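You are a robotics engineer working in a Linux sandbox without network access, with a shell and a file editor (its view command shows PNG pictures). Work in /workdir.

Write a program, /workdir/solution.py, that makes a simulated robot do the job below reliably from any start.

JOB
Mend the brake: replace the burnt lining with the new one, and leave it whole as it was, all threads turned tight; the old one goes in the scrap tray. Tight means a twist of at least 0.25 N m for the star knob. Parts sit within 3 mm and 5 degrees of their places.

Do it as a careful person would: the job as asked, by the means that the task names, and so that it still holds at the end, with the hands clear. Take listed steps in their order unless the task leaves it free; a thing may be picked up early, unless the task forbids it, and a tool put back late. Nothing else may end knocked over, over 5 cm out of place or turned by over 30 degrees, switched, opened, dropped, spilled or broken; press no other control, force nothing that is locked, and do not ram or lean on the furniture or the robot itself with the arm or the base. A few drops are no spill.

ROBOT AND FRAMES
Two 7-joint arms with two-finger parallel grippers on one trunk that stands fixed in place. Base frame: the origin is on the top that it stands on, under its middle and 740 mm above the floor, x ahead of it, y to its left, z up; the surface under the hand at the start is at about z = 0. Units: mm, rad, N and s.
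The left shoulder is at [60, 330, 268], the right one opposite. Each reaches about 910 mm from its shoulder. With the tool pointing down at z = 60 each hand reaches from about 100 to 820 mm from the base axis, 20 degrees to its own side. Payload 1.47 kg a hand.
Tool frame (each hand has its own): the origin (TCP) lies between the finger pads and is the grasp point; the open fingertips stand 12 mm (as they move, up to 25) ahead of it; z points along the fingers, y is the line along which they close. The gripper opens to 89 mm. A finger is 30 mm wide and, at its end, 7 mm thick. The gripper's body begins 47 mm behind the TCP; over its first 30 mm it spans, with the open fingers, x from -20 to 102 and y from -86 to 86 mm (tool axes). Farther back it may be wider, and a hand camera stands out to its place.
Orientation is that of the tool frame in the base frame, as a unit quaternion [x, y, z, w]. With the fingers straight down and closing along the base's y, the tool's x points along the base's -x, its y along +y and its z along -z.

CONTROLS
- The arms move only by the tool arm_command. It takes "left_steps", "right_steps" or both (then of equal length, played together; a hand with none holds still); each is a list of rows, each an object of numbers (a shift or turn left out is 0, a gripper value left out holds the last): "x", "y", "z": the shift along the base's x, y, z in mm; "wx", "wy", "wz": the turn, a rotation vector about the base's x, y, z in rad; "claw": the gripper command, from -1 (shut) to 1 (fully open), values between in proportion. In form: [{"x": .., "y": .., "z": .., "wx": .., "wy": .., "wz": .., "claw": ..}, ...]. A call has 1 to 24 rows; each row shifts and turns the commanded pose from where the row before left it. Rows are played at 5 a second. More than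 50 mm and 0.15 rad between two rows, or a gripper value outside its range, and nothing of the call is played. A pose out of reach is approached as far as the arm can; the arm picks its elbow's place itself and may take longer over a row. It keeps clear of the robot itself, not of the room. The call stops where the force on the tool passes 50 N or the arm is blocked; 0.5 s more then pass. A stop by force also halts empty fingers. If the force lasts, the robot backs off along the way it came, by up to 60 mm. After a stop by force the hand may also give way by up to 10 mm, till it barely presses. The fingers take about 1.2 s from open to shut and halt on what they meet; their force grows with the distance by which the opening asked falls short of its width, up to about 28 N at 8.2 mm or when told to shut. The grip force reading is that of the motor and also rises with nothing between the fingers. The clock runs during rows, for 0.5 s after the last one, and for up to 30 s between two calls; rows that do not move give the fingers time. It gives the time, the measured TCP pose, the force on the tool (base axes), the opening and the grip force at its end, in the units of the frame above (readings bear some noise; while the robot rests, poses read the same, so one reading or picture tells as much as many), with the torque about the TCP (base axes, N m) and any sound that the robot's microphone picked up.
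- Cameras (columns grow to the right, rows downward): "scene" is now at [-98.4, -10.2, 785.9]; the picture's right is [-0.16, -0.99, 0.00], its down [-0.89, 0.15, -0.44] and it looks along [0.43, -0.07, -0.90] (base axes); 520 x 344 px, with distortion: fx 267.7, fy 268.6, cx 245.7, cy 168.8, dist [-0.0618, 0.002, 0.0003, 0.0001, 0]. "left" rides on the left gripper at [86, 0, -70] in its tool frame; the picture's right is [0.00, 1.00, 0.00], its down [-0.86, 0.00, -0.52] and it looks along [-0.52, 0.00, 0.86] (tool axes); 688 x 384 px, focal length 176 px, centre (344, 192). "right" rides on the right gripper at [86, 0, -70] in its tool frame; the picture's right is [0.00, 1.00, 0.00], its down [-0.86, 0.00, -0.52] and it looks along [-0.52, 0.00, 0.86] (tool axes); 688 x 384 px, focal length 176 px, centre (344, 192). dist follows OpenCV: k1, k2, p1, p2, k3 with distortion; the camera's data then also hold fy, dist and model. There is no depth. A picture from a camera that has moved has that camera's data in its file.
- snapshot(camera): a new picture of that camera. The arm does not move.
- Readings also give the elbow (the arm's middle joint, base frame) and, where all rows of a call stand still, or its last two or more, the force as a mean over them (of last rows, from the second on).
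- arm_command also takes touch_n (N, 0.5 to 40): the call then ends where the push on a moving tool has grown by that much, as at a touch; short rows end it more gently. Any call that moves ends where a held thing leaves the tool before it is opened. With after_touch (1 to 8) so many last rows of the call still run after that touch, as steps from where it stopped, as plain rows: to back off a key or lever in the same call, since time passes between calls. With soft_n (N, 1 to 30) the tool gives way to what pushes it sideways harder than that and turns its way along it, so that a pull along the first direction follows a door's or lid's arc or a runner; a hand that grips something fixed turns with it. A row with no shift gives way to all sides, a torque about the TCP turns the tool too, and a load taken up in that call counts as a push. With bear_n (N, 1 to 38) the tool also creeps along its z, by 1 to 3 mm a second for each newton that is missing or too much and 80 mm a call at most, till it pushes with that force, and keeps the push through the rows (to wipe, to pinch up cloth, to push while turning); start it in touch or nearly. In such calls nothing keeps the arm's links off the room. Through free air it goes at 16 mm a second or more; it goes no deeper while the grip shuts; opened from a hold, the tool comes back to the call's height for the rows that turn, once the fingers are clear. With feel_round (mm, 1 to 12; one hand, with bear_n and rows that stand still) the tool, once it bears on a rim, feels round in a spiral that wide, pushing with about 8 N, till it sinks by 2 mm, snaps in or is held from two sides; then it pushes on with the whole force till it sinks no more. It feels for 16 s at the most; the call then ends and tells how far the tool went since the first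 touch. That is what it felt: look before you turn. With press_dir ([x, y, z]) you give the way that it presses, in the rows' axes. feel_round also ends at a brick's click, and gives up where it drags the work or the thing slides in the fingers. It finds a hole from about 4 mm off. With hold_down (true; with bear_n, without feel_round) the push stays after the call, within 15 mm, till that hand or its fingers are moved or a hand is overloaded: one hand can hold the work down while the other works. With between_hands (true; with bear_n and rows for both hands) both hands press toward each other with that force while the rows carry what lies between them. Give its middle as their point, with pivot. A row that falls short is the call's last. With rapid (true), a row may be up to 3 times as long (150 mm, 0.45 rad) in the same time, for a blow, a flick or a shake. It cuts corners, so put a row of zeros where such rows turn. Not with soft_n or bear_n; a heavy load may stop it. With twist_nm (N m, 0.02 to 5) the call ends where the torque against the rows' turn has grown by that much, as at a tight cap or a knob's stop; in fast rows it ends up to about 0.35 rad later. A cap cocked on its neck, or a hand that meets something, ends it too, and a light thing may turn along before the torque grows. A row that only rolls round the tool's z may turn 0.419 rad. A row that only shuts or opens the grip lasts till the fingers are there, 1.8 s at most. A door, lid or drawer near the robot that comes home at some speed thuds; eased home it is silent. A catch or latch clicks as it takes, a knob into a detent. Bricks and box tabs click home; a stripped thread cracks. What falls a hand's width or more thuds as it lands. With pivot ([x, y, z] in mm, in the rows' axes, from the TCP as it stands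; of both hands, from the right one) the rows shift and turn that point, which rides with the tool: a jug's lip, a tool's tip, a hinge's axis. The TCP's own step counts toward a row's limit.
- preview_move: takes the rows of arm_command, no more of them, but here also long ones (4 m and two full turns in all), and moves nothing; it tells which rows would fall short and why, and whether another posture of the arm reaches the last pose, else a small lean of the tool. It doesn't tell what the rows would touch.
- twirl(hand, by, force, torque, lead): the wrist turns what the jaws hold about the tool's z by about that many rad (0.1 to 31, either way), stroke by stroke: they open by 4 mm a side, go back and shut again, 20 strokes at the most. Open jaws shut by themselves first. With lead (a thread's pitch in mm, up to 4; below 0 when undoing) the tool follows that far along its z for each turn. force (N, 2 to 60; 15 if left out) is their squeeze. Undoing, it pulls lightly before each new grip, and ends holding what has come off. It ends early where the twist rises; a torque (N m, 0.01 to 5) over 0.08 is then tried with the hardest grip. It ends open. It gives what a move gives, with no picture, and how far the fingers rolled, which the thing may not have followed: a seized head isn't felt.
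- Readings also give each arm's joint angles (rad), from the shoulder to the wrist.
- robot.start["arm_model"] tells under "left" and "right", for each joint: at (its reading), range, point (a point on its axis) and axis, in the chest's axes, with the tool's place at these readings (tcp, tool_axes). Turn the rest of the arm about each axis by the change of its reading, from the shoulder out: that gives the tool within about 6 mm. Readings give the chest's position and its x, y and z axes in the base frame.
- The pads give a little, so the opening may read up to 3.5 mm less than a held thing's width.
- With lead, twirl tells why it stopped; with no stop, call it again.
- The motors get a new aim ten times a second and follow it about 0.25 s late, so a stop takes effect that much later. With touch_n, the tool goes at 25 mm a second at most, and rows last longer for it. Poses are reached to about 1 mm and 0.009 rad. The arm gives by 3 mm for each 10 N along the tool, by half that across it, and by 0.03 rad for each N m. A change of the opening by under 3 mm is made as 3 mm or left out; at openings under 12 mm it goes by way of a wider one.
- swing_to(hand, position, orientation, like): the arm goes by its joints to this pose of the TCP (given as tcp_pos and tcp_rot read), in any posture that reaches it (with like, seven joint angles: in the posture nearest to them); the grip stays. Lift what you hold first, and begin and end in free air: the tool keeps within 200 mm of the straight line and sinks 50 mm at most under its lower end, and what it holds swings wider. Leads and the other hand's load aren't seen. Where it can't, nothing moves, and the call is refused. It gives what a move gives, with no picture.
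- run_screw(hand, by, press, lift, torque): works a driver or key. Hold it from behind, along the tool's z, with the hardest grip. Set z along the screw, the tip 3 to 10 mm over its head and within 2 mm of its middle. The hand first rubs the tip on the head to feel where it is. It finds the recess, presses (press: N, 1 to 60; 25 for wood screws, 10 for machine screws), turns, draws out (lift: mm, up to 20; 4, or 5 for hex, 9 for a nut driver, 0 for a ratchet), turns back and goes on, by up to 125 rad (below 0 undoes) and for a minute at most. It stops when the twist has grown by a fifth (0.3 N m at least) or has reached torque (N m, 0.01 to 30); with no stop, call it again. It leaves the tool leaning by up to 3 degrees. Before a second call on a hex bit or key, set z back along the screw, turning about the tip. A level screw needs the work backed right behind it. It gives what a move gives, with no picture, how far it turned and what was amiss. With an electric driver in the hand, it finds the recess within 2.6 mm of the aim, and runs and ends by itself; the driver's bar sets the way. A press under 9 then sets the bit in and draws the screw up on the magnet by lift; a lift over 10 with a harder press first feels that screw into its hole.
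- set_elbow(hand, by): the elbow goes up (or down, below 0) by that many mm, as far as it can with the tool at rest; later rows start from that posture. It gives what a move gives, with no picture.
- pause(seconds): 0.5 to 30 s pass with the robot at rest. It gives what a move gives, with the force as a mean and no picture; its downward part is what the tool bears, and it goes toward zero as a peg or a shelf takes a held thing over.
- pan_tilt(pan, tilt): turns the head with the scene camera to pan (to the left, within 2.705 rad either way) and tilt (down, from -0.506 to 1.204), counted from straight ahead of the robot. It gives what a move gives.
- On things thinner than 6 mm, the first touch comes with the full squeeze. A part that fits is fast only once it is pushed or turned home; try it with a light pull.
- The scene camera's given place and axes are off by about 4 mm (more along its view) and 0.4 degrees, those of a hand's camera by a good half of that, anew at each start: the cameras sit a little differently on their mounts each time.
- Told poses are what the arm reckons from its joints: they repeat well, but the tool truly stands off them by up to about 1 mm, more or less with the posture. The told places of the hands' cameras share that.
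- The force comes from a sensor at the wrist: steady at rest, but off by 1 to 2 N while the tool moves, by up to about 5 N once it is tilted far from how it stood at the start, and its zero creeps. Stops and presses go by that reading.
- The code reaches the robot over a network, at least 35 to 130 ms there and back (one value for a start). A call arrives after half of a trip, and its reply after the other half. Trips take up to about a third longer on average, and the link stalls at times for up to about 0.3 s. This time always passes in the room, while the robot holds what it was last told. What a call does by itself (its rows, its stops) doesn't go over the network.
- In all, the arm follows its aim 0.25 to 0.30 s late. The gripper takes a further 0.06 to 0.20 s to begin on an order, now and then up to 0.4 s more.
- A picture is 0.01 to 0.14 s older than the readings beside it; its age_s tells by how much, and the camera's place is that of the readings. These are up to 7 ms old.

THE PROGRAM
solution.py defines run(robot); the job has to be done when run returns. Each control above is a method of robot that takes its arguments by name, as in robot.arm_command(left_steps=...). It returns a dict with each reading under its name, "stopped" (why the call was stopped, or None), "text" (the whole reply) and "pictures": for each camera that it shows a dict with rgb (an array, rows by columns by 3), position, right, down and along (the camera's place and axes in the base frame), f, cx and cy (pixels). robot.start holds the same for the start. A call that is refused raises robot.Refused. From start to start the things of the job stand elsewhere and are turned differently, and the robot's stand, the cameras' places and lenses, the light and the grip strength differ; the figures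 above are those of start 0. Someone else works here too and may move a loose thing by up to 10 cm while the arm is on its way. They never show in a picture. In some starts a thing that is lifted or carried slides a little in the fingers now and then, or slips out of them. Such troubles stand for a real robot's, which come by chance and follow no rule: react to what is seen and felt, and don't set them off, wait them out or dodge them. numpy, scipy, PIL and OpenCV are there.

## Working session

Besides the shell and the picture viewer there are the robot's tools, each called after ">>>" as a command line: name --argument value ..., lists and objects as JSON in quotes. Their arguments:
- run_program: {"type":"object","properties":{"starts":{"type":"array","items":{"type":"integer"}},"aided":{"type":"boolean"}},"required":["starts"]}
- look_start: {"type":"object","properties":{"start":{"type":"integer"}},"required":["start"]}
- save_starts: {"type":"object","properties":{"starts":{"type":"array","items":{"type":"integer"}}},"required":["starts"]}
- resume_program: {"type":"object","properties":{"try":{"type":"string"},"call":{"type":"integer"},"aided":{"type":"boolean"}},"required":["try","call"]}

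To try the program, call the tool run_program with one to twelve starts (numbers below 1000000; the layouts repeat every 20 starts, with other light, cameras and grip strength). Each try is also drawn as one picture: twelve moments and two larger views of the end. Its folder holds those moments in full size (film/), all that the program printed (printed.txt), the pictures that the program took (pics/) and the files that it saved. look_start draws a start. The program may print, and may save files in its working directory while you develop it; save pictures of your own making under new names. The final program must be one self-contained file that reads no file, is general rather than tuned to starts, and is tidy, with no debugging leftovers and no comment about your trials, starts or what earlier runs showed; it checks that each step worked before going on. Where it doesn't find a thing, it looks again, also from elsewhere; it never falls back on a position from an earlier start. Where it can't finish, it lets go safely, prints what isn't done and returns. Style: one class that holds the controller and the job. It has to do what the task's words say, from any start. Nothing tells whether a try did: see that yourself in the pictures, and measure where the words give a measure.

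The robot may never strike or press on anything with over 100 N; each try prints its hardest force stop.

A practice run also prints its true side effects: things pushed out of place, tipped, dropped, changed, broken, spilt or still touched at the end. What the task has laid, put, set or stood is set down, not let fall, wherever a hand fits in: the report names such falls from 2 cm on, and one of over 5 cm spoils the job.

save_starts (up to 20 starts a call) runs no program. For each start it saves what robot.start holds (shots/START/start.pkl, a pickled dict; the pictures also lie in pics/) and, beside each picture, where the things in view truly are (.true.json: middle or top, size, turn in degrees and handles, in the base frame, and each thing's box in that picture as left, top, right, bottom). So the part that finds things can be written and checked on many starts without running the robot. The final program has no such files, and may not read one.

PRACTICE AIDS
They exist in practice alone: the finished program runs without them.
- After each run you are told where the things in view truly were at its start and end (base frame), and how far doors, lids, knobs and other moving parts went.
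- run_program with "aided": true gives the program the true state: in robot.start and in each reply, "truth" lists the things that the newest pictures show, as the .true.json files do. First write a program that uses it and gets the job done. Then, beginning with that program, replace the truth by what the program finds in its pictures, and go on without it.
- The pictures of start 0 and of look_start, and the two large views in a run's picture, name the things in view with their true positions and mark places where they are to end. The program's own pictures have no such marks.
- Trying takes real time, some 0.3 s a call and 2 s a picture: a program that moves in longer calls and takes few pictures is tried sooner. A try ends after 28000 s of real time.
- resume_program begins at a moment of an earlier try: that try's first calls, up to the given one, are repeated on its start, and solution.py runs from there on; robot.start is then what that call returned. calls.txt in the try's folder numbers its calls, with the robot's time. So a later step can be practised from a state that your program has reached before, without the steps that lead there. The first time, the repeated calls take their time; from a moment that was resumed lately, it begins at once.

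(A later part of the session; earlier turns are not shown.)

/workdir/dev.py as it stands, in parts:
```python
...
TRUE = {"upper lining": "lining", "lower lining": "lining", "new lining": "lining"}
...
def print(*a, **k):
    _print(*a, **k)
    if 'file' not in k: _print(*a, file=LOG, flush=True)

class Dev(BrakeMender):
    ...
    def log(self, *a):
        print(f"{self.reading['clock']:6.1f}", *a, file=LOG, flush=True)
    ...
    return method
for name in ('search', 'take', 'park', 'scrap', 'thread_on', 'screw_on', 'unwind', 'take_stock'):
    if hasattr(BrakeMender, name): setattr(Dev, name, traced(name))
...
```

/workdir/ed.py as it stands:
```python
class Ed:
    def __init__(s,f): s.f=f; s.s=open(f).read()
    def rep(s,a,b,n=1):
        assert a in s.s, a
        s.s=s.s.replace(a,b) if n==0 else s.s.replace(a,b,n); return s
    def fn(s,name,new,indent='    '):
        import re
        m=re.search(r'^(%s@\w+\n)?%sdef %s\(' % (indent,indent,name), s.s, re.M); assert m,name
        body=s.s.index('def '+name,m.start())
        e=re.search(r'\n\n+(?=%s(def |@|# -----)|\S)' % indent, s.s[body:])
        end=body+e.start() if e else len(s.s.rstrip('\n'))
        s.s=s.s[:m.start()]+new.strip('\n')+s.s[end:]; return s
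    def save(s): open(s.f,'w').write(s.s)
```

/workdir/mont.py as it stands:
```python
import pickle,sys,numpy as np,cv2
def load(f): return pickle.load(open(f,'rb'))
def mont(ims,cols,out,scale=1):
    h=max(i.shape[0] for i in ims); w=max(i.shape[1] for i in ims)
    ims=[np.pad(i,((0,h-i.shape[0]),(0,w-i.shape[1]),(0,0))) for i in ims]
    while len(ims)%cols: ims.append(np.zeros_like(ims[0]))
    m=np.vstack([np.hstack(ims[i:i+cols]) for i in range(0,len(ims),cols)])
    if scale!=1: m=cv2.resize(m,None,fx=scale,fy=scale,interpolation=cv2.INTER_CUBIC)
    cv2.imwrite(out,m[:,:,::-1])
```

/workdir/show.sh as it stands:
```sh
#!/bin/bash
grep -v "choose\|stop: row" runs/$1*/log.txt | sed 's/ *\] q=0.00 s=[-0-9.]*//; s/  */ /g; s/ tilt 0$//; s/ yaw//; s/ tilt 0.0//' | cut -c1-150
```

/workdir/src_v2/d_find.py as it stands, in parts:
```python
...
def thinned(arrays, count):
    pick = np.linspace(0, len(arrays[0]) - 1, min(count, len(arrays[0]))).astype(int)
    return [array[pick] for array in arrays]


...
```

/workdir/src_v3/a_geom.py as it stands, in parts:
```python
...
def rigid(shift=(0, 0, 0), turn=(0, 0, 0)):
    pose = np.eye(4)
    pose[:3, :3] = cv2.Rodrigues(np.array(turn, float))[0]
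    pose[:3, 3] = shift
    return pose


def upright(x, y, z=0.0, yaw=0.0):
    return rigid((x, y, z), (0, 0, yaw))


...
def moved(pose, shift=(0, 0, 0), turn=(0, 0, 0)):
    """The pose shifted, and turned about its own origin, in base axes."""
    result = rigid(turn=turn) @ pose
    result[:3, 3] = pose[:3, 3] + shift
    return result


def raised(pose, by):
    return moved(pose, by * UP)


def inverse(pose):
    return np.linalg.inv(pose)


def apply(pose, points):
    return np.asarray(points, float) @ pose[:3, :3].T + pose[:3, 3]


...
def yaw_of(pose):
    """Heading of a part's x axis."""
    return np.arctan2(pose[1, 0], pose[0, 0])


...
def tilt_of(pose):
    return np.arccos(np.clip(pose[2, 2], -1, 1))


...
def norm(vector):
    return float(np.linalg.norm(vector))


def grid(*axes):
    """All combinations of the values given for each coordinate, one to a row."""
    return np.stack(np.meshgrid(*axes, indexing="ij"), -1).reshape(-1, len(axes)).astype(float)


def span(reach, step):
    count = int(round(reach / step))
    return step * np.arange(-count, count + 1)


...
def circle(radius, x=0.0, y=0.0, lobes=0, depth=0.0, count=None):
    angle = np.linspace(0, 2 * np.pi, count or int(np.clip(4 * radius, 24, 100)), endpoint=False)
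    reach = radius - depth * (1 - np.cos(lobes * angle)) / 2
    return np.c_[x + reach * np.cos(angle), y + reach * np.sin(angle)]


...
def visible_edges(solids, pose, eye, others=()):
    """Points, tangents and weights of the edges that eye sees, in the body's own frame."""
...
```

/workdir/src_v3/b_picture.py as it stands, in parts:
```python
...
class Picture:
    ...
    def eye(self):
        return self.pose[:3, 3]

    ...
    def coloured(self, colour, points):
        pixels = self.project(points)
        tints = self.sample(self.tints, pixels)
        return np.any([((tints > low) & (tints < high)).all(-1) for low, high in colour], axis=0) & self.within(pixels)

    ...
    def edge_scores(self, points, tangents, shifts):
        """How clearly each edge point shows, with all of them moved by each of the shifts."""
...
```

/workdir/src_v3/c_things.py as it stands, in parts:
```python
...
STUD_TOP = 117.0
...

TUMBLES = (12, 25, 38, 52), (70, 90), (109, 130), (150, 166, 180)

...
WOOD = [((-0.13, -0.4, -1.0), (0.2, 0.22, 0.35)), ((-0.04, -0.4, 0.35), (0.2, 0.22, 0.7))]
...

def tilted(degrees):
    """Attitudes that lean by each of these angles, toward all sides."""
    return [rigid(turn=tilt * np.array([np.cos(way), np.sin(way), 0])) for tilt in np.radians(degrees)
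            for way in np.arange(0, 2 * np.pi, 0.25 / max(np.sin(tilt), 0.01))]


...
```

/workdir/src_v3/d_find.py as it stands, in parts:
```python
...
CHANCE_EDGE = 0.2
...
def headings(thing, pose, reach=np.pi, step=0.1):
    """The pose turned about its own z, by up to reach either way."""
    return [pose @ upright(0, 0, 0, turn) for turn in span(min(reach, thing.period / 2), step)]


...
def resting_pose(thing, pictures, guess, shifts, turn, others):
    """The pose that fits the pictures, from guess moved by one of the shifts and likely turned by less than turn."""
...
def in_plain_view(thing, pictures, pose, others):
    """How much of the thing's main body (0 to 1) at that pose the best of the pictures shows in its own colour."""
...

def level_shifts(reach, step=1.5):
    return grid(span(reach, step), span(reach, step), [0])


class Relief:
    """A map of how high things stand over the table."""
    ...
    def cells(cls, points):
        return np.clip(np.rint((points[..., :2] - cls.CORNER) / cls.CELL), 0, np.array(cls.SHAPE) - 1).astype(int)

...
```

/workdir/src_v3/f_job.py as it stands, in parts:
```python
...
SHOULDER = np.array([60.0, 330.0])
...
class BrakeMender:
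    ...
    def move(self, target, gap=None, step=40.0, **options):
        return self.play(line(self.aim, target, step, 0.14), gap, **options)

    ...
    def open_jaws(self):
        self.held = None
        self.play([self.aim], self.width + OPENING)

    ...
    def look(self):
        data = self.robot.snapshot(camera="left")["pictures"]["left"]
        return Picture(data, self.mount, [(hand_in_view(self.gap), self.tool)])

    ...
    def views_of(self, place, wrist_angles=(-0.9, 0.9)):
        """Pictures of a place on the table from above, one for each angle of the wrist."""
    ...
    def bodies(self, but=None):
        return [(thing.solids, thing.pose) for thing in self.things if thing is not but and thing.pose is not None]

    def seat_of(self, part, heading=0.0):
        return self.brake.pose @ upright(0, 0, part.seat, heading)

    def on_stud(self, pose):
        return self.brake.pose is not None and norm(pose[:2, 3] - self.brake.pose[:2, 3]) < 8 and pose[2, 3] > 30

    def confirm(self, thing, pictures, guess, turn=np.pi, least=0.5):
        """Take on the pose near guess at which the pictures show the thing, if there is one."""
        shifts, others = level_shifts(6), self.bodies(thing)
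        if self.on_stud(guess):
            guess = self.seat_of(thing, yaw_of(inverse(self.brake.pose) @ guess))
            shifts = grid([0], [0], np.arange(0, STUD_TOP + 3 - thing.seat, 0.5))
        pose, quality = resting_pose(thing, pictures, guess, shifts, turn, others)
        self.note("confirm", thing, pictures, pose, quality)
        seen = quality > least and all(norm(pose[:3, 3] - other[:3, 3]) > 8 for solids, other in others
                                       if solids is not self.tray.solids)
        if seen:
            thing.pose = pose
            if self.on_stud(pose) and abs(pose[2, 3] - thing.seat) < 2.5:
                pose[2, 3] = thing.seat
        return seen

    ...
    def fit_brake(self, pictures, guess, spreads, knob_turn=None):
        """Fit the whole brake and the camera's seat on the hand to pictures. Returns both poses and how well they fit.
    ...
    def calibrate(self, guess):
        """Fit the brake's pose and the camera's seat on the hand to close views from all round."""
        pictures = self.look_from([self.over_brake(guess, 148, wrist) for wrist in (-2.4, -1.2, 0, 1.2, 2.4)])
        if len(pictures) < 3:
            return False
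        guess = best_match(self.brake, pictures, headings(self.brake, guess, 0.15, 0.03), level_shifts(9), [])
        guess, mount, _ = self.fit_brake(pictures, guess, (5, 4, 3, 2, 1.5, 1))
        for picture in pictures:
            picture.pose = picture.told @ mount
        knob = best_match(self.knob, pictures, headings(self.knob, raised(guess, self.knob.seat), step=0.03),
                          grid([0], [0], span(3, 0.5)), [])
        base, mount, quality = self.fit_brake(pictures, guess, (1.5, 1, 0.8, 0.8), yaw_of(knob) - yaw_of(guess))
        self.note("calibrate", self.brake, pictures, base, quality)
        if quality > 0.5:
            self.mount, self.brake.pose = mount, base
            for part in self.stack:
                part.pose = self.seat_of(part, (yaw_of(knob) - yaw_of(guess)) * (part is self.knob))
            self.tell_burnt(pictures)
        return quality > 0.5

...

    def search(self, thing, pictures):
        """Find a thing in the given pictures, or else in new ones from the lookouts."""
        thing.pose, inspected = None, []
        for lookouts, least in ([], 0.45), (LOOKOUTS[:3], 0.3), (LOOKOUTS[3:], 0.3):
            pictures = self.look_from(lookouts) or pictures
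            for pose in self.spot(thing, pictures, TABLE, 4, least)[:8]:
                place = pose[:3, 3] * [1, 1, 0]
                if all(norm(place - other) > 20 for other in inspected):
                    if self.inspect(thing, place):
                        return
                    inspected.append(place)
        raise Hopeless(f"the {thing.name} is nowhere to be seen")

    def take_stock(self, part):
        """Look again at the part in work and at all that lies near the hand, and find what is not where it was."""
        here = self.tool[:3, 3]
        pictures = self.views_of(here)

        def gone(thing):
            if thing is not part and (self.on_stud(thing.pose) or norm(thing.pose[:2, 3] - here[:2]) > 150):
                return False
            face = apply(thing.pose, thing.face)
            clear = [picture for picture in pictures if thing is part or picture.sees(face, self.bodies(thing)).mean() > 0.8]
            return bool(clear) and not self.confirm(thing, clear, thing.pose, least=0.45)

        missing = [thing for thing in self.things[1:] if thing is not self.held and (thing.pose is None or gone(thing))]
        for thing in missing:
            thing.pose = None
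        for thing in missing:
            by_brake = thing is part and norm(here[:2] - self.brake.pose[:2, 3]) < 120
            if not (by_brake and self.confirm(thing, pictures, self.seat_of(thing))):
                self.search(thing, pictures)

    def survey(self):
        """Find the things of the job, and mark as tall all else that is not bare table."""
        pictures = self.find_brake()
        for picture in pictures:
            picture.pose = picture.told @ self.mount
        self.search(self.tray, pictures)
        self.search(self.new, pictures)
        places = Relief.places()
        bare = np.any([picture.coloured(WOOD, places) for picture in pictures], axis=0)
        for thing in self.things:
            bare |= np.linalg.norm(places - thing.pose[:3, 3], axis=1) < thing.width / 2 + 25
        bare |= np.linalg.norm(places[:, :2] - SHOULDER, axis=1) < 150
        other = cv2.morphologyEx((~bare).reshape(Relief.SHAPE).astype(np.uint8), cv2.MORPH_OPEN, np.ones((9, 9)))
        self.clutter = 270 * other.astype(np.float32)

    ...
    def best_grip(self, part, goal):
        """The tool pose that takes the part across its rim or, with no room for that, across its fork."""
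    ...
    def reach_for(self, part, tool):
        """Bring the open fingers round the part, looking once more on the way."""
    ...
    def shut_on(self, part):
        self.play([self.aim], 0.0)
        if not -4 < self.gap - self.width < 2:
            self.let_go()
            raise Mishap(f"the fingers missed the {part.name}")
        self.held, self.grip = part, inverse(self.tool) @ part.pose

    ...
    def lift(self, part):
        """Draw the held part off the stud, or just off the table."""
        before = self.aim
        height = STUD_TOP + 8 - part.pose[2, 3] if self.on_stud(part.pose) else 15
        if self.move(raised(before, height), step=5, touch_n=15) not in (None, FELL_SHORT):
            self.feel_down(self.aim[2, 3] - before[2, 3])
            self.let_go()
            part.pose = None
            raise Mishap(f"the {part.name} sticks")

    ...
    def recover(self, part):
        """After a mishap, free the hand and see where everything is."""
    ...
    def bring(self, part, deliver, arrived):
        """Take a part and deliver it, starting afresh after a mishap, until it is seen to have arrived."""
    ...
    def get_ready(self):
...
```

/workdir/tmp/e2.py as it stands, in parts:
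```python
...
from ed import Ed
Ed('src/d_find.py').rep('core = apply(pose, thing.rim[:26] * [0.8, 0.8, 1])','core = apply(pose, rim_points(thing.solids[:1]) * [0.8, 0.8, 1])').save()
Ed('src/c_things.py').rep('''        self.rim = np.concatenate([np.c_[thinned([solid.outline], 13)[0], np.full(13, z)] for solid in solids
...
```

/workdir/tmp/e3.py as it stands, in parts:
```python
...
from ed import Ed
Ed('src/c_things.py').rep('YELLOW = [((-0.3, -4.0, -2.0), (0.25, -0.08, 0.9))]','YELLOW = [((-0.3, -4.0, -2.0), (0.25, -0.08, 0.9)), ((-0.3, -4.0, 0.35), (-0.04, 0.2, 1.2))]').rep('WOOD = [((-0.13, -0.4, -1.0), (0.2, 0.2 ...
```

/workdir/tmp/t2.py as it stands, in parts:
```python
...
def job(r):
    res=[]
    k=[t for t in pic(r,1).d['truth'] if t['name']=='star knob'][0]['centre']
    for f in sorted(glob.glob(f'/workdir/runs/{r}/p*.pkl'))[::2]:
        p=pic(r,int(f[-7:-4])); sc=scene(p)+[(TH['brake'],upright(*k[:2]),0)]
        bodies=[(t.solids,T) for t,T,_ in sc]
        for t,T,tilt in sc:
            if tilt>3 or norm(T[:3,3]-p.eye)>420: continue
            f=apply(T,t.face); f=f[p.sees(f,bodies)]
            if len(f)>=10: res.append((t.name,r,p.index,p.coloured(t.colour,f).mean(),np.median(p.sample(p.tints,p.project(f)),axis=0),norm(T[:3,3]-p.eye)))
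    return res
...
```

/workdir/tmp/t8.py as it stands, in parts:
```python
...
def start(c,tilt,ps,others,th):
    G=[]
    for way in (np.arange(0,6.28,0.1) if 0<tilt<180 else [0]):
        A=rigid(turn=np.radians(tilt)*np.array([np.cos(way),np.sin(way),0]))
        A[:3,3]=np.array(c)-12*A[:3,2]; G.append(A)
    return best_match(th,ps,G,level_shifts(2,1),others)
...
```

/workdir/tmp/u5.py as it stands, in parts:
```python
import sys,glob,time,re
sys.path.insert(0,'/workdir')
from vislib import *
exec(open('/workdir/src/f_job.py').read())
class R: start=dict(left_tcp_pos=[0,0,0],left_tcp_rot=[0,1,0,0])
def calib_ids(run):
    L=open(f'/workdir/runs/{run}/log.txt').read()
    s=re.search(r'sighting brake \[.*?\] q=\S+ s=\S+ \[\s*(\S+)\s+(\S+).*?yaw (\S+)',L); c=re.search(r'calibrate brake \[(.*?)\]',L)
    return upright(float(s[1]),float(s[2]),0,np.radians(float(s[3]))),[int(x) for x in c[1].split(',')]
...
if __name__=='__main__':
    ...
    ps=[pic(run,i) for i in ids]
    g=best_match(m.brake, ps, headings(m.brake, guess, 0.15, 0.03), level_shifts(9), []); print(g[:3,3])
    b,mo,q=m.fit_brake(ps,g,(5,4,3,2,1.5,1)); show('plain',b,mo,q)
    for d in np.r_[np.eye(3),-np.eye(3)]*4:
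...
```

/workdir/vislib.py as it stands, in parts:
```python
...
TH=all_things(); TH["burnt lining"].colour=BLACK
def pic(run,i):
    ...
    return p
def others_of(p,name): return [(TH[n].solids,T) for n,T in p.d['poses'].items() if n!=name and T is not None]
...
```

```bash
cd /workdir; cat > tmp/e4.py <<'E'
import sys; sys.path.insert(0,'/workdir')
from ed import Ed
d=Ed('src/d_find.py')
d.fn('best_match','''def edge_support(solids, picture, pose, shifts, others, count=150):
    """How well the picture shows a body's edges, with the body moved by each of the shifts.

    An edge that shows counts for it, one that is missing against it, and a hidden one not at all.
    """
    edges = visible_edges(solids, pose, picture.eye, [*picture.blockers, *others])
    points, tangents, weights = thinned(edges, count)
    shown = picture.edge_scores(apply(pose, points), tangents @ pose[:3, :3].T, shifts) - CHANCE_EDGE
    return shown @ weights * len(edges[0]) / max(len(points), 1)


def best_match(thing, pictures, guesses, shifts, others, doubts=0.0):
    """Of the guessed poses, each moved by each of the shifts, the one whose edges show best.

    doubts: how much counts against each guess from the outset.
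    """
    scores = np.array([sum(edge_support(thing.solids, picture, guess, shifts, others) for picture in pictures)
                       for guess in guesses]) - np.reshape(doubts, (-1, 1))
    guess, shift = np.unravel_index(scores.argmax(), scores.shape)
    return moved(guesses[guess], shifts[shift])


def rough_calibration(bodies, pictures):
    """The level shift of the bodies, and that of the camera on its seat, at which their edges show best."""
    shifts, offsets, steps = level_shifts(7.5), grid(*3 * [span(7.5, 1.5)]), span(15, 1.5)
    scores = 0
    for picture in pictures:
        support = sum(edge_support(solids, picture, pose, grid(*3 * [steps]), bodies[:i] + bodies[i + 1:], 60)
                      for i, (solids, pose) in enumerate(bodies))
        places = np.moveaxis(shifts[:, None] - offsets @ picture.pose[:3, :3].T - steps[0], 2, 0) / 1.5
        scores = scores + ndimage.map_coordinates(support.reshape(3 * [len(steps)]), places, order=1, mode="nearest")
    shift, offset = np.unravel_index(scores.argmax(), scores.shape)
    return shifts[shift], offsets[offset]
''','')
d.rep('''def level_shifts(''','''def caught_pose(part, pictures, seat, others):
    """The pose at which the pictures best show a part on the stud, where it may have caught askew above its seat."""
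    def rated(height, attitudes):
        guesses = [raised(seat, height) @ attitude for attitude in attitudes]
        guess = best_match(part, pictures, guesses, grid(span(8, 2), span(8, 2), span(9, 1.5)), others)
        pose, quality = resting_pose(part, pictures, guess, level_shifts(1, 0.5), np.pi, others)
        return pose, quality * min(1, in_plain_view(part, pictures, pose, others) / 0.7)

    return max((rated(height, attitudes) for height in np.arange(9, STUD_TOP + 9 - part.seat, 18)
                for attitudes in ([np.eye(4)], tilted(COCKS, 0.15))), key=lambda fit: fit[1])[0]


def level_shifts(''').save()
Ed('src/c_things.py').rep('''def tilted(degrees):
    """Attitudes that lean by each of these angles, toward all sides."""''','''def tilted(degrees, step=0.25):
    """Attitudes that lean by each of these angles toward all sides, about step rad apart."""''').rep('0.25 / max(np.sin(tilt)','step / max(np.sin(tilt)').rep('''TUMBLES = (12''','''# The angles, in degrees, at which a fallen part may lean on the stud and on the table.
COCKS = 7, 14, 22, 31
TUMBLES = (12''').save()
e=Ed('src/f_job.py')
e.rep('''        guess = best_match(self.brake, pictures, headings(self.brake, guess, 0.15, 0.03), level_shifts(9), [])
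        guess, mount, _ = self.fit_brake(pictures, guess, (5, 4, 3, 2, 1.5, 1))
''','''        shift, offset = rough_calibration([(self.brake.solids, guess)] + [(part.solids, raised(guess, part.seat))
                                                                        for part in self.stack], pictures)
        for picture in pictures:
            picture.pose = picture.told @ rigid(offset)
        guess, mount, _ = self.fit_brake(pictures, moved(guess, shift), (4, 3, 2, 1.5, 1))
''')
e.rep('''self.brake.pose[:2, 3]) < 8 and''','''self.brake.pose[:2, 3]) < 14 and''')
e.rep('''            guess = self.seat_of(thing, yaw_of(inverse(self.brake.pose) @ guess))
            shifts = grid([0], [0], np.arange(0, STUD_TOP + 3 - thing.seat, 0.5))
''','''            guess = guess if tilt_of(guess) > 0.09 else upright(*guess[:3, 3], yaw_of(guess))
            shifts = grid(span(1.5, 1.5), span(1.5, 1.5), max(thing.seat - guess[2, 3], -8) + np.arange(0, 16, 0.5))
''')
e.rep('''            if self.on_stud(pose) and abs(pose[2, 3] - thing.seat) < 2.5:''','''            if self.on_stud(pose) and abs(pose[2, 3] - thing.seat) < 2.5 and tilt_of(pose) < 0.05:''')
e.rep('''            if not (by_brake and self.confirm(thing, pictures, self.seat_of(thing))):
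                self.search(thing, pictures)
''','''            if not (by_brake and self.find_on_stud(thing)):
                self.search(thing, pictures)
''')
e.rep('''    def search(self, thing, pictures):''','''    def find_on_stud(self, part):
        """Look at the brake from three sides. Returns whether the part was found on its stud."""
        pictures = self.views_of(self.brake.pose[:3, 3], (-1.6, 0, 1.6))
        return bool(pictures) and self.confirm(part, pictures, caught_pose(part, pictures, self.seat_of(part), self.bodies(part)))

    def search(self, thing, pictures):''')
e.rep('''STUD_TOP + 8 - part.pose[2, 3] if''','''STUD_TOP + 8 - apply(part.pose, part.rim)[:, 2].min() if''')
e.save()
E
python3 tmp/e4.py; cat > dev3.py <<'E'


# ---- harness: drops while lifting off the stud
def run(robot):
    d = Dev(robot); t0 = time.process_time()
    rng = np.random.default_rng(int(abs(robot.start['left_tcp_pos'][0] * 1000 + robot.start['pictures']['left']['rgb'].sum())) % 10000)
    def truth(part):
        return [(x.get('centre'), x.get('yaw'), x.get('tilt')) for x in d.truth if x['name'] == TRUE.get(part.name, part.name) and norm(np.array(x['centre'][:2]) - d.brake.pose[:2, 3]) < 60]
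    try:
        d.get_ready()
        for _, part, deliver, arrived in d.steps()[:5]:
            for k in range(NDROPS * (part is not d.knob)):
                if not d.on_stud(part.pose): break
                try:
                    d.width = part.width
                    d.reach_for(part, d.best_grip(part, None)); d.shut_on(part)
                    top = STUD_TOP + 8 - part.pose[2, 3]
                    h = top - abs(rng.normal(0, 20))
                    d.move(raised(d.aim, max(h, 5)), step=5, touch_n=15)
                    clear = part.pose[2, 3] > STUD_TOP
                    way = rng.uniform(0, 6.28); hole = 5 if part.forked else 1.2
                    target = moved(d.aim, hole * rng.uniform(0, 1) * (1 + clear) * np.array([np.cos(way), np.sin(way), 0]), rng.normal(0, [0.05, 0.05, 0.12]))
                    d.move(target, touch_n=5)
                    z = part.pose[2, 3]
                    d.open_jaws(); part.pose = None
                    d.reading = robot.pause(seconds=1)
                    d.look()
                    print('DROP', part.name, round(z), truth(part))
                    d.recover(part)
                    print('  found', part.pose[:3, 3].round(), round(np.degrees(yaw_of(part.pose))), round(np.degrees(tilt_of(part.pose))))
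                    if part.pose[2, 3] > part.seat + 3 and rng.uniform() < 0.6: break
                except Mishap as m:
                    print('MISHAP', m); d.recover(part)
            d.bring(part, deliver, arrived)
    except Exception:
        print(traceback.format_exc()[-300:])
    np.save('clutter.npy', d.clutter)
    print('pictures', Dev.count, 'cpu', round(time.process_time() - t0))
NDROPS = 3
E
sed -i "s/for name in ('search',/for name in ('search', 'find_on_stud',/" dev.py
cat > tmp/u7.py <<'E'
exec(open('/workdir/tmp/u5.py').read().split("if __name__")[0])
ps=[pic('034_start65',i) for i in (17,18)]; part=TH['spring plate']; others=others_of(ps[0],part.name)
t=time.process_time()
T=caught_pose(part,ps,ps[0].d['poses']['brake']@upright(0,0,75),others); print(T[:3,3],np.degrees(tilt_of(T)),resting_pose(part,ps,T,level_shifts(1),3,others)[1],time.process_time()-t)
E
python3 tmp/u7.py; ./build.sh dev.py dev3.py
```

```text
[310.02  98.93  87.5 ] 9.295527868639871 0.7458725152520839 8.883941312
1620 solution.py
```

>>> run_program --starts '[61,65,70,72,73]' --aided true

```text
start 61: the program ran to its end; ended at 670 s after 363 calls; force stops 0; side effects: none; picture: runs/035_start61/film.png
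truly, at the start (base frame, mm): lining middle [279.0, 207.0, 6.0], turned 61.0 degrees; brake disc middle [310.0, 50.0, 58.0], turned -90.0 degrees; lining middle [322.0, 50.0, 69.0], turned -90.0 degrees; spring plate middle [310.0, 50.0, 91.0], turned -90.0 degrees; star knob middle [310.0, 50.0, 119.0], turned -90.0 degrees; burnt lining middle [322.0, 50.0, 46.0], turned -90.0 degrees; scrap top [454.0, -218.0, 4.0], turned -73.0 degrees; scrap tray middle [454.0, -218.0, 13.0], turned -73.0 degrees; brake leaflet middle [642.0, 112.0, 133.0], turned -104.0 degrees
truly, at the end (base frame, mm): lining middle [279.0, 207.0, 6.0], turned 61.0 degrees; brake disc middle [389.0, 179.0, 7.0], turned -88.0 degrees; lining middle [448.0, 38.0, 6.0], turned -148.0 degrees; spring plate middle [200.0, -43.0, 16.0], turned -76.0 degrees; star knob middle [311.0, -83.0, 12.0], turned 145.0 degrees; burnt lining middle [454.0, -218.0, 10.0], turned -163.0 degrees; scrap top [454.0, -218.0, 4.0], turned -73.0 degrees; scrap tray middle [454.0, -218.0, 13.0], turned -73.0 degrees; brake leaflet middle [642.0, 112.0, 133.0], turned -104.0 degrees; four pack middle [705.0, -570.0, 51.0], turned -93.0 degrees
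DROP spring plate 114 [([308.0, 51.0, 102.0], -79.0, 12)]
  found [310.  49.  87.] 1 11
DROP upper lining 117 [([321.0, 51.0, 70.0], -92.0, 0)]
  found [309.  51.  64.] -2 0
DROP upper lining 108 [([321.0, 49.0, 73.0], -102.0, 5)]
  found [308.  50.  69.] -10 0
Trying again: the upper lining is not where it was.
DROP brake disc 67 [([310.0, 50.0, 58.0], -91.0, 0)]
  found [309.  50.  51.] 0 0
DROP brake disc 118 [([310.0, 50.0, 58.0], -90.0, 0)]
  found [309.  50.  51.] 0 0
DROP brake disc 94 [([308.0, 51.0, 73.0], -94.0, 20)]
  found [309.  49.  67.] 0 20
DROP burnt lining 104 [([320.0, 46.0, 68.0], -92.0, 34)]
  found [309.  50.  62.] -7 35
pictures 80 cpu 173

start 65: the program ran to its end; ended at 746 s after 384 calls; force stops 0; side effects: none; picture: runs/035_start65/film.png
truly, at the start (base frame, mm): lining middle [181.0, 319.0, 6.0], turned -133.0 degrees; brake disc middle [310.0, 100.0, 58.0], turned -90.0 degrees; lining middle [322.0, 100.0, 69.0], turned -90.0 degrees; spring plate middle [310.0, 100.0, 91.0], turned -90.0 degrees; star knob middle [310.0, 100.0, 119.0], turned -90.0 degrees; burnt lining middle [322.0, 100.0, 46.0], turned -90.0 degrees; scrap top [230.0, -153.0, 4.0], turned -104.0 degrees; scrap tray middle [230.0, -153.0, 13.0], turned -104.0 degrees; brake leaflet middle [645.0, 89.0, 133.0], turned -79.0 degrees; wrapped toilet roll middle [742.0, 630.0, 49.0], turned -5.0 degrees
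truly, at the end (base frame, mm): lining middle [181.0, 319.0, 6.0], turned -133.0 degrees; brake disc middle [193.0, 94.0, 7.0], turned 146.0 degrees; lining middle [335.0, -31.0, 6.0], turned -73.0 degrees; spring plate middle [442.0, 89.0, 16.0], turned -84.0 degrees; star knob middle [312.0, 233.0, 12.0], turned 167.0 degrees; burnt lining middle [228.0, -155.0, 10.0], turned 166.0 degrees; scrap top [230.0, -153.0, 4.0], turned -104.0 degrees; scrap tray middle [230.0, -153.0, 13.0], turned -104.0 degrees
DROP spring plate 112 [([309.0, 100.0, 91.0], -83.0, 0)]
  found [310.  99.  75.] 0 0
MISHAP the spring plate is not where it was
DROP spring plate 104 [([311.0, 101.0, 102.0], -82.0, 10)]
  found [310.  98.  88.] -1 11
DROP upper lining 100 [([321.0, 100.0, 70.0], -89.0, 0)]
  found [309.  99.  64.] 0 0
DROP upper lining 119 [([321.0, 99.0, 73.0], -96.0, 5)]
  found [309.  99.  68.] -7 0
Trying again: the upper lining is not where it was.
Trying again: the upper lining is not where it was.
DROP brake disc 87 [([310.0, 100.0, 58.0], -90.0, 0)]
  found [311.  99.  51.] 1 0
DROP brake disc 110 [([312.0, 98.0, 76.0], 145.0, 7)]
  found [312.  98.  71.] -35 6
DROP burnt lining 113 [([320.0, 101.0, 72.0], -97.0, 25)]
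  found [311.  99.  63.] -2 26
pictures 86 cpu 173

start 70: the program ran to its end; ended at 1027 s after 541 calls; force stops 0; side effects: none; picture: runs/035_start70/film.png
truly, at the start (base frame, mm): lining middle [268.0, 143.0, 6.0], turned 127.0 degrees; brake disc middle [310.0, 50.0, 58.0], turned -90.0 degrees; lining middle [322.0, 50.0, 69.0], turned -90.0 degrees; spring plate middle [310.0, 50.0, 91.0], turned -90.0 degrees; star knob middle [310.0, 50.0, 119.0], turned -90.0 degrees; burnt lining middle [322.0, 50.0, 46.0], turned -90.0 degrees; scrap top [202.0, -193.0, 4.0], turned -87.0 degrees; scrap tray middle [202.0, -193.0, 13.0], turned -87.0 degrees; brake leaflet middle [690.0, -4.0, 133.0], turned -93.0 degrees
truly, at the end (base frame, mm): lining middle [268.0, 143.0, 6.0], turned 127.0 degrees; brake disc middle [207.0, -53.0, 7.0], turned 175.0 degrees; lining middle [204.0, 49.0, 6.0], turned -89.0 degrees; spring plate middle [316.0, -84.0, 16.0], turned -80.0 degrees; star knob middle [442.0, 50.0, 12.0], turned 145.0 degrees; burnt lining middle [199.0, -213.0, 10.0], turned 151.0 degrees; scrap top [199.0, -213.0, 4.0], turned -97.0 degrees; scrap tray middle [199.0, -213.0, 13.0], turned -97.0 degrees
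DROP spring plate 107 [([309.0, 50.0, 91.0], -90.0, 0)]
  found [310.  50.  75.] -2 0
DROP spring plate 92 [([310.0, 50.0, 91.0], -96.0, 0)]
  found [310.  51.  75.] 1 0
DROP spring plate 121 []
  found [ 409. -157.   26.] 92 110
Trying again: the spring plate is not where it was put.
DROP upper lining 69 [([321.0, 50.0, 70.0], -90.0, 0)]
  found [310.  51.  64.] 0 0
DROP upper lining 122 [([322.0, 50.0, 70.0], -91.0, 0)]
  found [311.  51.  64.] -1 0
DROP upper lining 104 [([322.0, 51.0, 70.0], -91.0, 0)]
  found [310.  52.  64.] -1 0
Trying again: the upper lining slipped out of the fingers.
DROP brake disc 115 [([310.0, 50.0, 58.0], -90.0, 0)]
  found [310.  50.  51.] 0 0
DROP brake disc 99 [([309.0, 51.0, 72.0], -179.0, 18)]
  found [311.  51.  66.] 1 17
DROP brake disc 104 [([310.0, 50.0, 58.0], -180.0, 0)]
  found [311.  51.  51.] 2 0
DROP burnt lining 118 [([320.0, 54.0, 68.0], -88.0, 34)]
  found [310.  51.  62.] 7 34
DROP burnt lining 116 [([321.0, 47.0, 69.0], -86.0, 35)]
  found [310.  51.  63.] 0 36
DROP burnt lining 111 [([316.0, 55.0, 73.0], -73.0, 33)]
  found [311.  51.  63.] 26 33
pictures 128 cpu 298

start 72: the program ran to its end; ended at 769 s after 391 calls; force stops 0; side effects: none; picture: runs/035_start72/film.png
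truly, at the start (base frame, mm): lining middle [209.0, 369.0, 6.0], turned -63.0 degrees; brake disc middle [260.0, 50.0, 58.0], turned -90.0 degrees; lining middle [272.0, 50.0, 69.0], turned -90.0 degrees; spring plate middle [260.0, 50.0, 91.0], turned -90.0 degrees; star knob middle [260.0, 50.0, 119.0], turned -90.0 degrees; burnt lining middle [272.0, 50.0, 46.0], turned -90.0 degrees; scrap top [224.0, -209.0, 4.0], turned -113.0 degrees; brake leaflet middle [541.0, -54.0, 133.0], turned -90.0 degrees
truly, at the end (base frame, mm): lining middle [209.0, 369.0, 6.0], turned -63.0 degrees; lining middle [374.0, 140.0, 6.0], turned 165.0 degrees; spring plate middle [285.0, -82.0, 16.0], turned -86.0 degrees; burnt lining middle [223.0, -210.0, 10.0], turned 158.0 degrees; scrap top [224.0, -209.0, 4.0], turned -114.0 degrees; scrap tray middle [224.0, -209.0, 13.0], turned -114.0 degrees; brake leaflet middle [541.0, -54.0, 133.0], turned -90.0 degrees
DROP spring plate 101 [([259.0, 50.0, 102.0], -86.0, 9)]
  found [260.  50.  87.] -5 9
DROP upper lining 118 [([266.0, 41.0, 70.0], -141.0, 0)]
  found [258.  50.  64.] -51 0
DROP upper lining 107 [([267.0, 40.0, 70.0], -142.0, 0)]
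  found [259.  50.  64.] -52 0
DROP upper lining 113 [([265.0, 41.0, 70.0], -150.0, 0)]
  found [259.  51.  64.] -60 0
DROP brake disc 89 [([260.0, 50.0, 58.0], -90.0, 0)]
  found [260.  50.  51.] -1 0
DROP brake disc 122 [([260.0, 52.0, 71.0], 0.0, 17)]
  found [260.  50.  65.] 0 16
DROP burnt lining 110 [([271.0, 53.0, 69.0], -95.0, 34)]
  found [259.  50.  62.] -1 34
Trying again: the burnt lining slipped out of the fingers.
pictures 85 cpu 226

start 73: the program ran to its end; ended at 875 s after 440 calls; force stops 0; side effects: none; picture: runs/035_start73/film.png
truly, at the start (base frame, mm): lining middle [333.0, 169.0, 6.0], turned 140.0 degrees; brake disc middle [310.0, 50.0, 58.0], turned -90.0 degrees; lining middle [322.0, 50.0, 69.0], turned -90.0 degrees; spring plate middle [310.0, 50.0, 91.0], turned -90.0 degrees; star knob middle [310.0, 50.0, 119.0], turned -90.0 degrees; burnt lining middle [322.0, 50.0, 46.0], turned -90.0 degrees; scrap top [384.0, -162.0, 4.0], turned -58.0 degrees; scrap tray middle [384.0, -162.0, 13.0], turned -58.0 degrees; brake leaflet middle [629.0, 105.0, 133.0], turned -99.0 degrees
truly, at the end (base frame, mm): lining middle [333.0, 169.0, 6.0], turned 140.0 degrees; brake disc middle [440.0, 186.0, 7.0], turned 47.0 degrees; lining middle [448.0, 77.0, 6.0], turned -163.0 degrees; spring plate middle [252.0, -82.0, 16.0], turned -155.0 degrees; star knob middle [194.0, 50.0, 12.0], turned 144.0 degrees; burnt lining middle [383.0, -163.0, 10.0], turned -125.0 degrees; scrap top [384.0, -162.0, 4.0], turned -58.0 degrees; scrap tray middle [384.0, -162.0, 13.0], turned -58.0 degrees; brake leaflet middle [629.0, 105.0, 133.0], turned -99.0 degrees
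DROP spring plate 119 []
  found [318. -99.   0.] 0 0
DROP upper lining 115 [([320.0, 44.0, 70.0], -126.0, 0)]
  found [311.  50.  64.] -36 0
DROP upper lining 122 [([318.0, 41.0, 70.0], -139.0, 0)]
  found [311.  49.  64.] -49 0
DROP upper lining 126 [([321.0, 44.0, 70.0], -117.0, 0)]
  found [311.  49.  64.] -27 0
DROP brake disc 124 [([310.0, 50.0, 58.0], -90.0, 0)]
  found [310.  49.  51.] 1 0
DROP brake disc 113 [([311.0, 51.0, 73.0], 0.0, 20)]
  found [311.  49.  66.] 0 18
DROP brake disc 118 [([310.0, 50.0, 58.0], 1.0, 0)]
  found [311.  49.  51.] 0 0
DROP burnt lining 115 [([318.0, 45.0, 70.0], -95.0, 33)]
  found [310.  49.  61.] -15 33
DROP burnt lining 108 [([319.0, 58.0, 63.0], -48.0, 35)]
  found [311.  49.  62.] 31 36
DROP burnt lining 122 [([322.0, 53.0, 64.0], -72.0, 33)]
  found [310.  48.  63.] 26 32
pictures 100 cpu 248
```

```bash
cd /workdir; cat > tmp/moved.py <<'E'
import sys,glob
sys.path.insert(0,'/workdir')
from vislib import *
for r in sys.argv[1:]:
    last={}
    for f in sorted(glob.glob(f'/workdir/runs/{r}/p*.pkl')):
        d=load(f)
        for t in d['truth'] or []:
            if t['name'] in ('scrap tray','brake leaflet'):
                v=(t['centre'],t['yaw'])
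                if t['name'] in last and (norm(np.subtract(v[0],last[t['name']][0][0]))>1.1): print(r,t['name'],last[t['name']],'->',v,f[-8:],d['clock'],d['tool'][:3,3],d['held'])
                last[t['name']]=(v,f[-8:],d['clock'])
E
python3 tmp/moved.py 035_start70 034_start63 033_start46
```

```text
035_start70 scrap tray (([202.0, -193.0, 13.0], -87.0), 'p030.pkl', 295.9) -> ([199.0, -213.0, 13.0], -97.0) p031.pkl 308.4 [310.9  51.3 147.1] None
034_start63 brake leaflet (([545.0, -25.0, 133.0], -79.0), 'p020.pkl', 249.2) -> ([544.0, -26.0, 133.0], -79.0) p021.pkl 255.7 [422.2 233.4  75.5] None
033_start46 scrap tray (([227.0, -278.0, 13.0], -80.0), 'p079.pkl', 664.1) -> ([228.0, -284.0, 13.0], -83.0) p080.pkl 675.6 [263.8 -34.3 178.3] None
```

```bash
cd /workdir; awk '$1>268 && $1<310' runs/035_start70/log.txt | grep -v sighting | cut -c1-170; echo; awk '$1>228 && $1<257' runs/034_start63/log.txt | cut -c1-170
```

```text
 270.8   confirm new lining [25, 26] q=0.88 s=0.1 [276.8 151.1  -0. ] yaw -143.6 tilt 0.0 | err [-0.4  1.2 -0. ] -0.6 tilt 0
 270.8   confirm star knob [25, 26] q=0.79 s=-0.0 [442.5  50.8  -0. ] yaw -124.4 tilt 0.0 | err [ 0.5  0.8 -0. ] 0.6 tilt 0
 270.8 FIND_ON_STUD spring plate
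 282.2   confirm spring plate [27, 28, 29] q=0.80 s=-0.2 [310.4  50.9  75. ] yaw 1.0 tilt 0.0 | err [0.4 0.9 0. ] 0.0 tilt 0
 282.2   choose spring plate [310.39  50.94 100.23] yaw 91 lean 0 wrist -0.71 j [ 0.6 -0.3  0.2]
 295.9   confirm spring plate [30] q=0.78 s=-0.2 [310.7  51.4  75. ] yaw 0.1 tilt 0.0 | err [0.7 1.4 0. ] 0.0 tilt 0
 308.4 TAKE_STOCK spring plate

 230.0     stop: row 6 (the force on the tool changed  [344.8 -31.8  25.7] F [-0.2, 0.3, -1.4] T [-0.04, -0.04, 0.0]
 230.0   down spring plate [] q=0.00 s=-0.2 [344.1 -30.8   0.2] yaw -0.3 tilt 0.1 | err [-0.9  0.2  0.2] 0.0 tilt 0 F [-0.2, 0.3, -1.4] T [-0.04, -0.04, 0.0]
 232.2   confirm spring plate [18] q=0.76 s=-0.3 [344.4 -30.2   0. ] yaw -1.1 tilt 0.0 | err [-0.6  0.8  0. ] -0.0 tilt 0
 232.2 TAKE upper lining
 232.2   choose upper lining [259.38  99.53  88.5 ] yaw 180 lean 0 wrist 0.86 j [0.2 0.3 0.7]
 236.6   confirm upper lining [19] q=0.76 s=-0.2 [259.1  99.7  64. ] yaw -0.1 tilt 0.0 | err [-0.4 -0.3  0. ] -0.1 tilt 0
 246.1 PARK upper lining
 246.1   choose upper lining [421.48 234.7   25.3 ] yaw -135 lean 0 wrist 1.05 j [ 0.1 -0.6  0.8]
 249.2   gauge upper lining [20] q=0.86 s=0.0 [422.1 234.3  45.7] yaw 44.7 tilt 0.1 | err [-0.8 -0.5  0.2] -0.3 tilt 0
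 253.8     stop: row 6 (the force on the tool changed  [422.5 233.5  25.3] F [-0.4, 0.1, 0.9] T [-0.07, 0.02, 0.01]
 253.8   down upper lining [] q=0.00 s=0.0 [422.2 233.5  -0. ] yaw 44.7 tilt 0.1 | err [-0.7 -0.4 -0. ] -0.3 tilt 0 F [-0.4, 0.1, 0.9] T [-0.07, 0.02, 0.01]
 255.7   confirm upper lining [21] q=0.78 s=0.2 [421.9 233.6  -0. ] yaw 44.0 tilt 0.0 | err [-0.9 -0.3 -0. ] -1.0 tilt 0
 255.7 TAKE brake disc
 255.7   choose brake disc [259.38  99.53  75.87] yaw 180 lean 0 wrist 0.86 j [-0.5 -0.1  0.7]
```

```bash
cd /workdir; cat > tmp/u8.py <<'E'
exec(open('/workdir/tmp/u5.py').read().split("if __name__")[0])
def other_map(run):
    L=open(f'/workdir/runs/{run}/log.txt').read()
    last=load(sorted(glob.glob(f'/workdir/runs/{run}/p*.pkl'))[12]); ps=[pic(run,i) for i in (1,2,3)]
    for p in ps: p.pose=p.told@last['mount']
    places=Relief.places()
    bare = np.any([picture.coloured(WOOD, places) for picture in ps], axis=0)
    for n,T in last['poses'].items(): bare |= np.linalg.norm(places - T[:3, 3], axis=1) < TH[n].width / 2 + 25
    bare |= np.linalg.norm(places[:, :2] - SHOULDER, axis=1) < 150
    other = cv2.morphologyEx((~bare).reshape(Relief.SHAPE).astype(np.uint8), cv2.MORPH_OPEN, np.ones((9, 9)))
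    t=[t for p in ps for t in p.d['truth'] if 'leaflet' in t['name']][0]
    return ps,last,other,t
def draw(other,t,last,extra=None):
    im=np.dstack([other*120]*3).astype(np.uint8)
    if extra is not None: im[(extra>0)&(other==0)]=(120,60,0)
    T=upright(*t['centre'][:2],0,np.radians(t['yaw'])); c=apply(T,[[-210,-96.5,0],[210,-96.5,0],[210,96.5,0],[-210,96.5,0]])
    cv2.polylines(im,[Relief.cells(c)[:,::-1].astype(np.int32)],True,(0,255,0))
    for n,T in last['poses'].items(): cv2.circle(im,tuple(Relief.cells(T[:3,3])[::-1].tolist()),int(TH[n].width/4),(0,0,255))
    return im[::-1,::-1][20:330,90:540]
if __name__=='__main__':
    ims=[]
    for run in ['034_start63','034_start62','034_start60','034_start67','034_start68','034_start69']:
        ps,last,other,t=other_map(run); ims.append(draw(other,t,last))
    cv2.imwrite('/workdir/tmp/u8.png',np.vstack([np.hstack(ims[:3]),np.hstack(ims[3:])]))
E
python3 tmp/u8.py
```

```text
(no output)
```

View /workdir/tmp/u8.png

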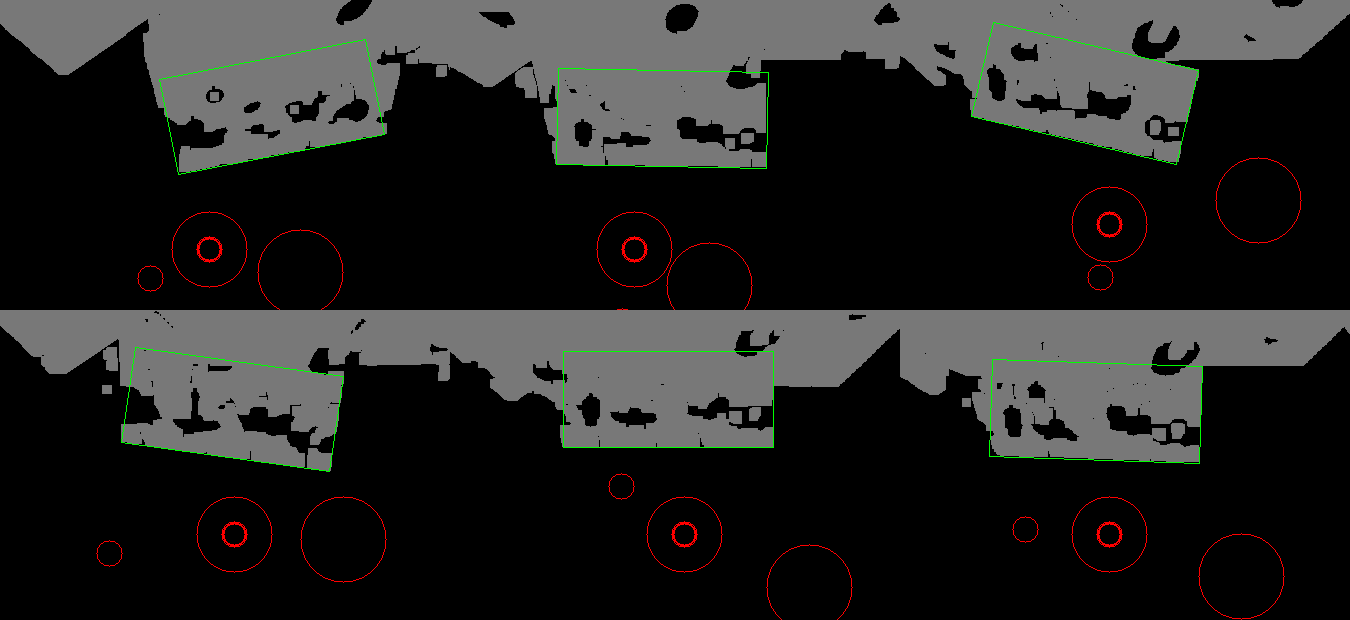

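```bash
cd /workdir; cat > tmp/e5.py <<'E'
import sys; sys.path.insert(0,'/workdir')
from ed import Ed
e=Ed('src/f_job.py')
e.rep('''        self.clutter = 270 * other.astype(np.float32)''','''        other = cv2.morphologyEx(other, cv2.MORPH_CLOSE, cv2.getStructuringElement(cv2.MORPH_ELLIPSE, (41, 41)))
        self.clutter = 270 * other.astype(np.float32)''')
e.rep('''            guess = guess if tilt_of(guess) > 0.09 else upright(*guess[:3, 3], yaw_of(guess))
''','''            guess = guess if guess[2, 3] > thing.seat + 2.5 else upright(*guess[:3, 3], yaw_of(guess))
''').save()
E
python3 tmp/e5.py; cat > tmp/u9.py <<'E'
exec(open('/workdir/tmp/u8.py').read().split("if __name__=='__main__':\n    ims")[0])
ims=[]
for run in ['034_start63','034_start62','034_start60','034_start67','034_start68','034_start69']:
    ps,last,other,t=other_map(run); ims.append(draw(other,t,last,cv2.morphologyEx(other, cv2.MORPH_CLOSE, cv2.getStructuringElement(cv2.MORPH_ELLIPSE, (41, 41)))))
cv2.imwrite('/workdir/tmp/u8.png',np.vstack([np.hstack(ims[:3]),np.hstack(ims[3:])]))
E
python3 tmp/u9.py; for s in 61 65; do grep -v "choose\|sighting" runs/035_start$s/log.txt | sed 's/  */ /g' | cut -c1-130 | grep -B9 -A0 "is not where" | grep "confirm [us]\|Trying\|MISHAP\|DROP"; done
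```

```text
DROP upper lining 108 [([321.0, 49.0, 73.0], -102.0, 5)]
 344.9 confirm spring plate [35, 36] q=0.86 s=-0.2 [199.1 -44.1 -0. ] yaw 1.6 tilt 0.0 | err [-0.9 -1.1 -0. ] 0.0 tilt 0
 344.9 confirm star knob [35, 36] q=0.80 s=-0.1 [311. -83.1 -0. ] yaw -125.6 tilt 0.0 | err [ 0. -0.1 -0. ] -0.6 tilt 0
 356.1 confirm upper lining [37, 38, 39] q=0.68 s=-0.0 [308.2 50. 68.5] yaw -10.5 tilt 0.0 | err [-1.6 -1.4 1.5] 1.5 tilt 5
 376.9 confirm upper lining [40] q=0.70 s=0.0 [307. 50.3 64. ] yaw -11.8 tilt 0.0 | err [-2.7 -1.1 -3. ] 0.2 tilt 5
Trying again: the upper lining is not where it was.
 218.1 confirm star knob [15] q=0.78 s=-0.1 [312.5 231.8 0. ] yaw -102.9 tilt 0.0 | err [ 0.5 -1.2 0. ] 0.1 tilt 0
 225.8 confirm spring plate [16] q=0.71 s=0.2 [310.5 98.5 77.5] yaw 0.7 tilt 0.0 | err [ 0.5 -1.5 2.5] 0.0 tilt 0
DROP spring plate 112 [([309.0, 100.0, 91.0], -83.0, 0)]
 245.5 confirm star knob [18, 19] q=0.90 s=0.2 [312.9 231.6 -0. ] yaw -103.7 tilt 0.0 | err [ 0.9 -1.4 -0. ] -0.7 tilt 0
 257.6 confirm spring plate [20, 21, 22] q=0.74 s=-0.6 [309.7 99.5 75.5] yaw -0.4 tilt 0.0 | err [ 0.7 -0.5 0.5] -0.0 tilt 0
 272.7 confirm spring plate [23] q=0.61 s=0.2 [311.4 98.4 78.5] yaw -0.9 tilt 0.0 | err [ 2.4 -1.6 3.5] 0.0 tilt 0
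MISHAP the spring plate is not where it was
DROP upper lining 119 [([321.0, 99.0, 73.0], -96.0, 5)]
 428.5 confirm spring plate [45, 46] q=0.69 s=-0.4 [442.7 88.2 0. ] yaw -1.4 tilt 0.0 | err [ 0.7 -0.8 0. ] -0.0 tilt 0
 428.5 confirm star knob [45, 46] q=0.90 s=0.3 [313. 231.9 -0. ] yaw -103.2 tilt 0.0 | err [ 1. -1.1 -0. ] -0.2 tilt 0
 440.4 confirm upper lining [47, 48, 49] q=0.55 s=0.1 [309.3 98.9 68. ] yaw -6.8 tilt 0.0 | err [-0.3 -1.3 1. ] -0.8 tilt 5
 460.6 confirm upper lining [50] q=0.67 s=-0.1 [310.2 99.6 66. ] yaw -6.2 tilt 0.0 | err [ 0.6 -0.6 -1. ] -0.2 tilt 5
Trying again: the upper lining is not where it was.
 468.3 confirm upper lining [51, 52] q=0.51 s=0.1 [309.9 99.3 68. ] yaw -6.0 tilt 0.0 | err [ 0.3 -0.9 1. ] 0.0 tilt 5
 468.3 confirm spring plate [51, 52] q=0.71 s=-0.2 [442.9 88. 0. ] yaw -1.2 tilt 0.0 | err [ 0.9 -1. 0. ] 0.0 tilt 0
 468.3 confirm star knob [51, 52] q=0.91 s=0.2 [313. 231.7 -0. ] yaw -102.8 tilt 0.0 | err [ 1. -1.3 -0. ] 0.2 tilt 0
 474.1 confirm upper lining [53] q=0.63 s=-0.1 [307.8 100. 64. ] yaw -4.8 tilt 0.0 | err [-1.8 -0.2 -3. ] 1.2 tilt 5
Trying again: the upper lining is not where it was.
```

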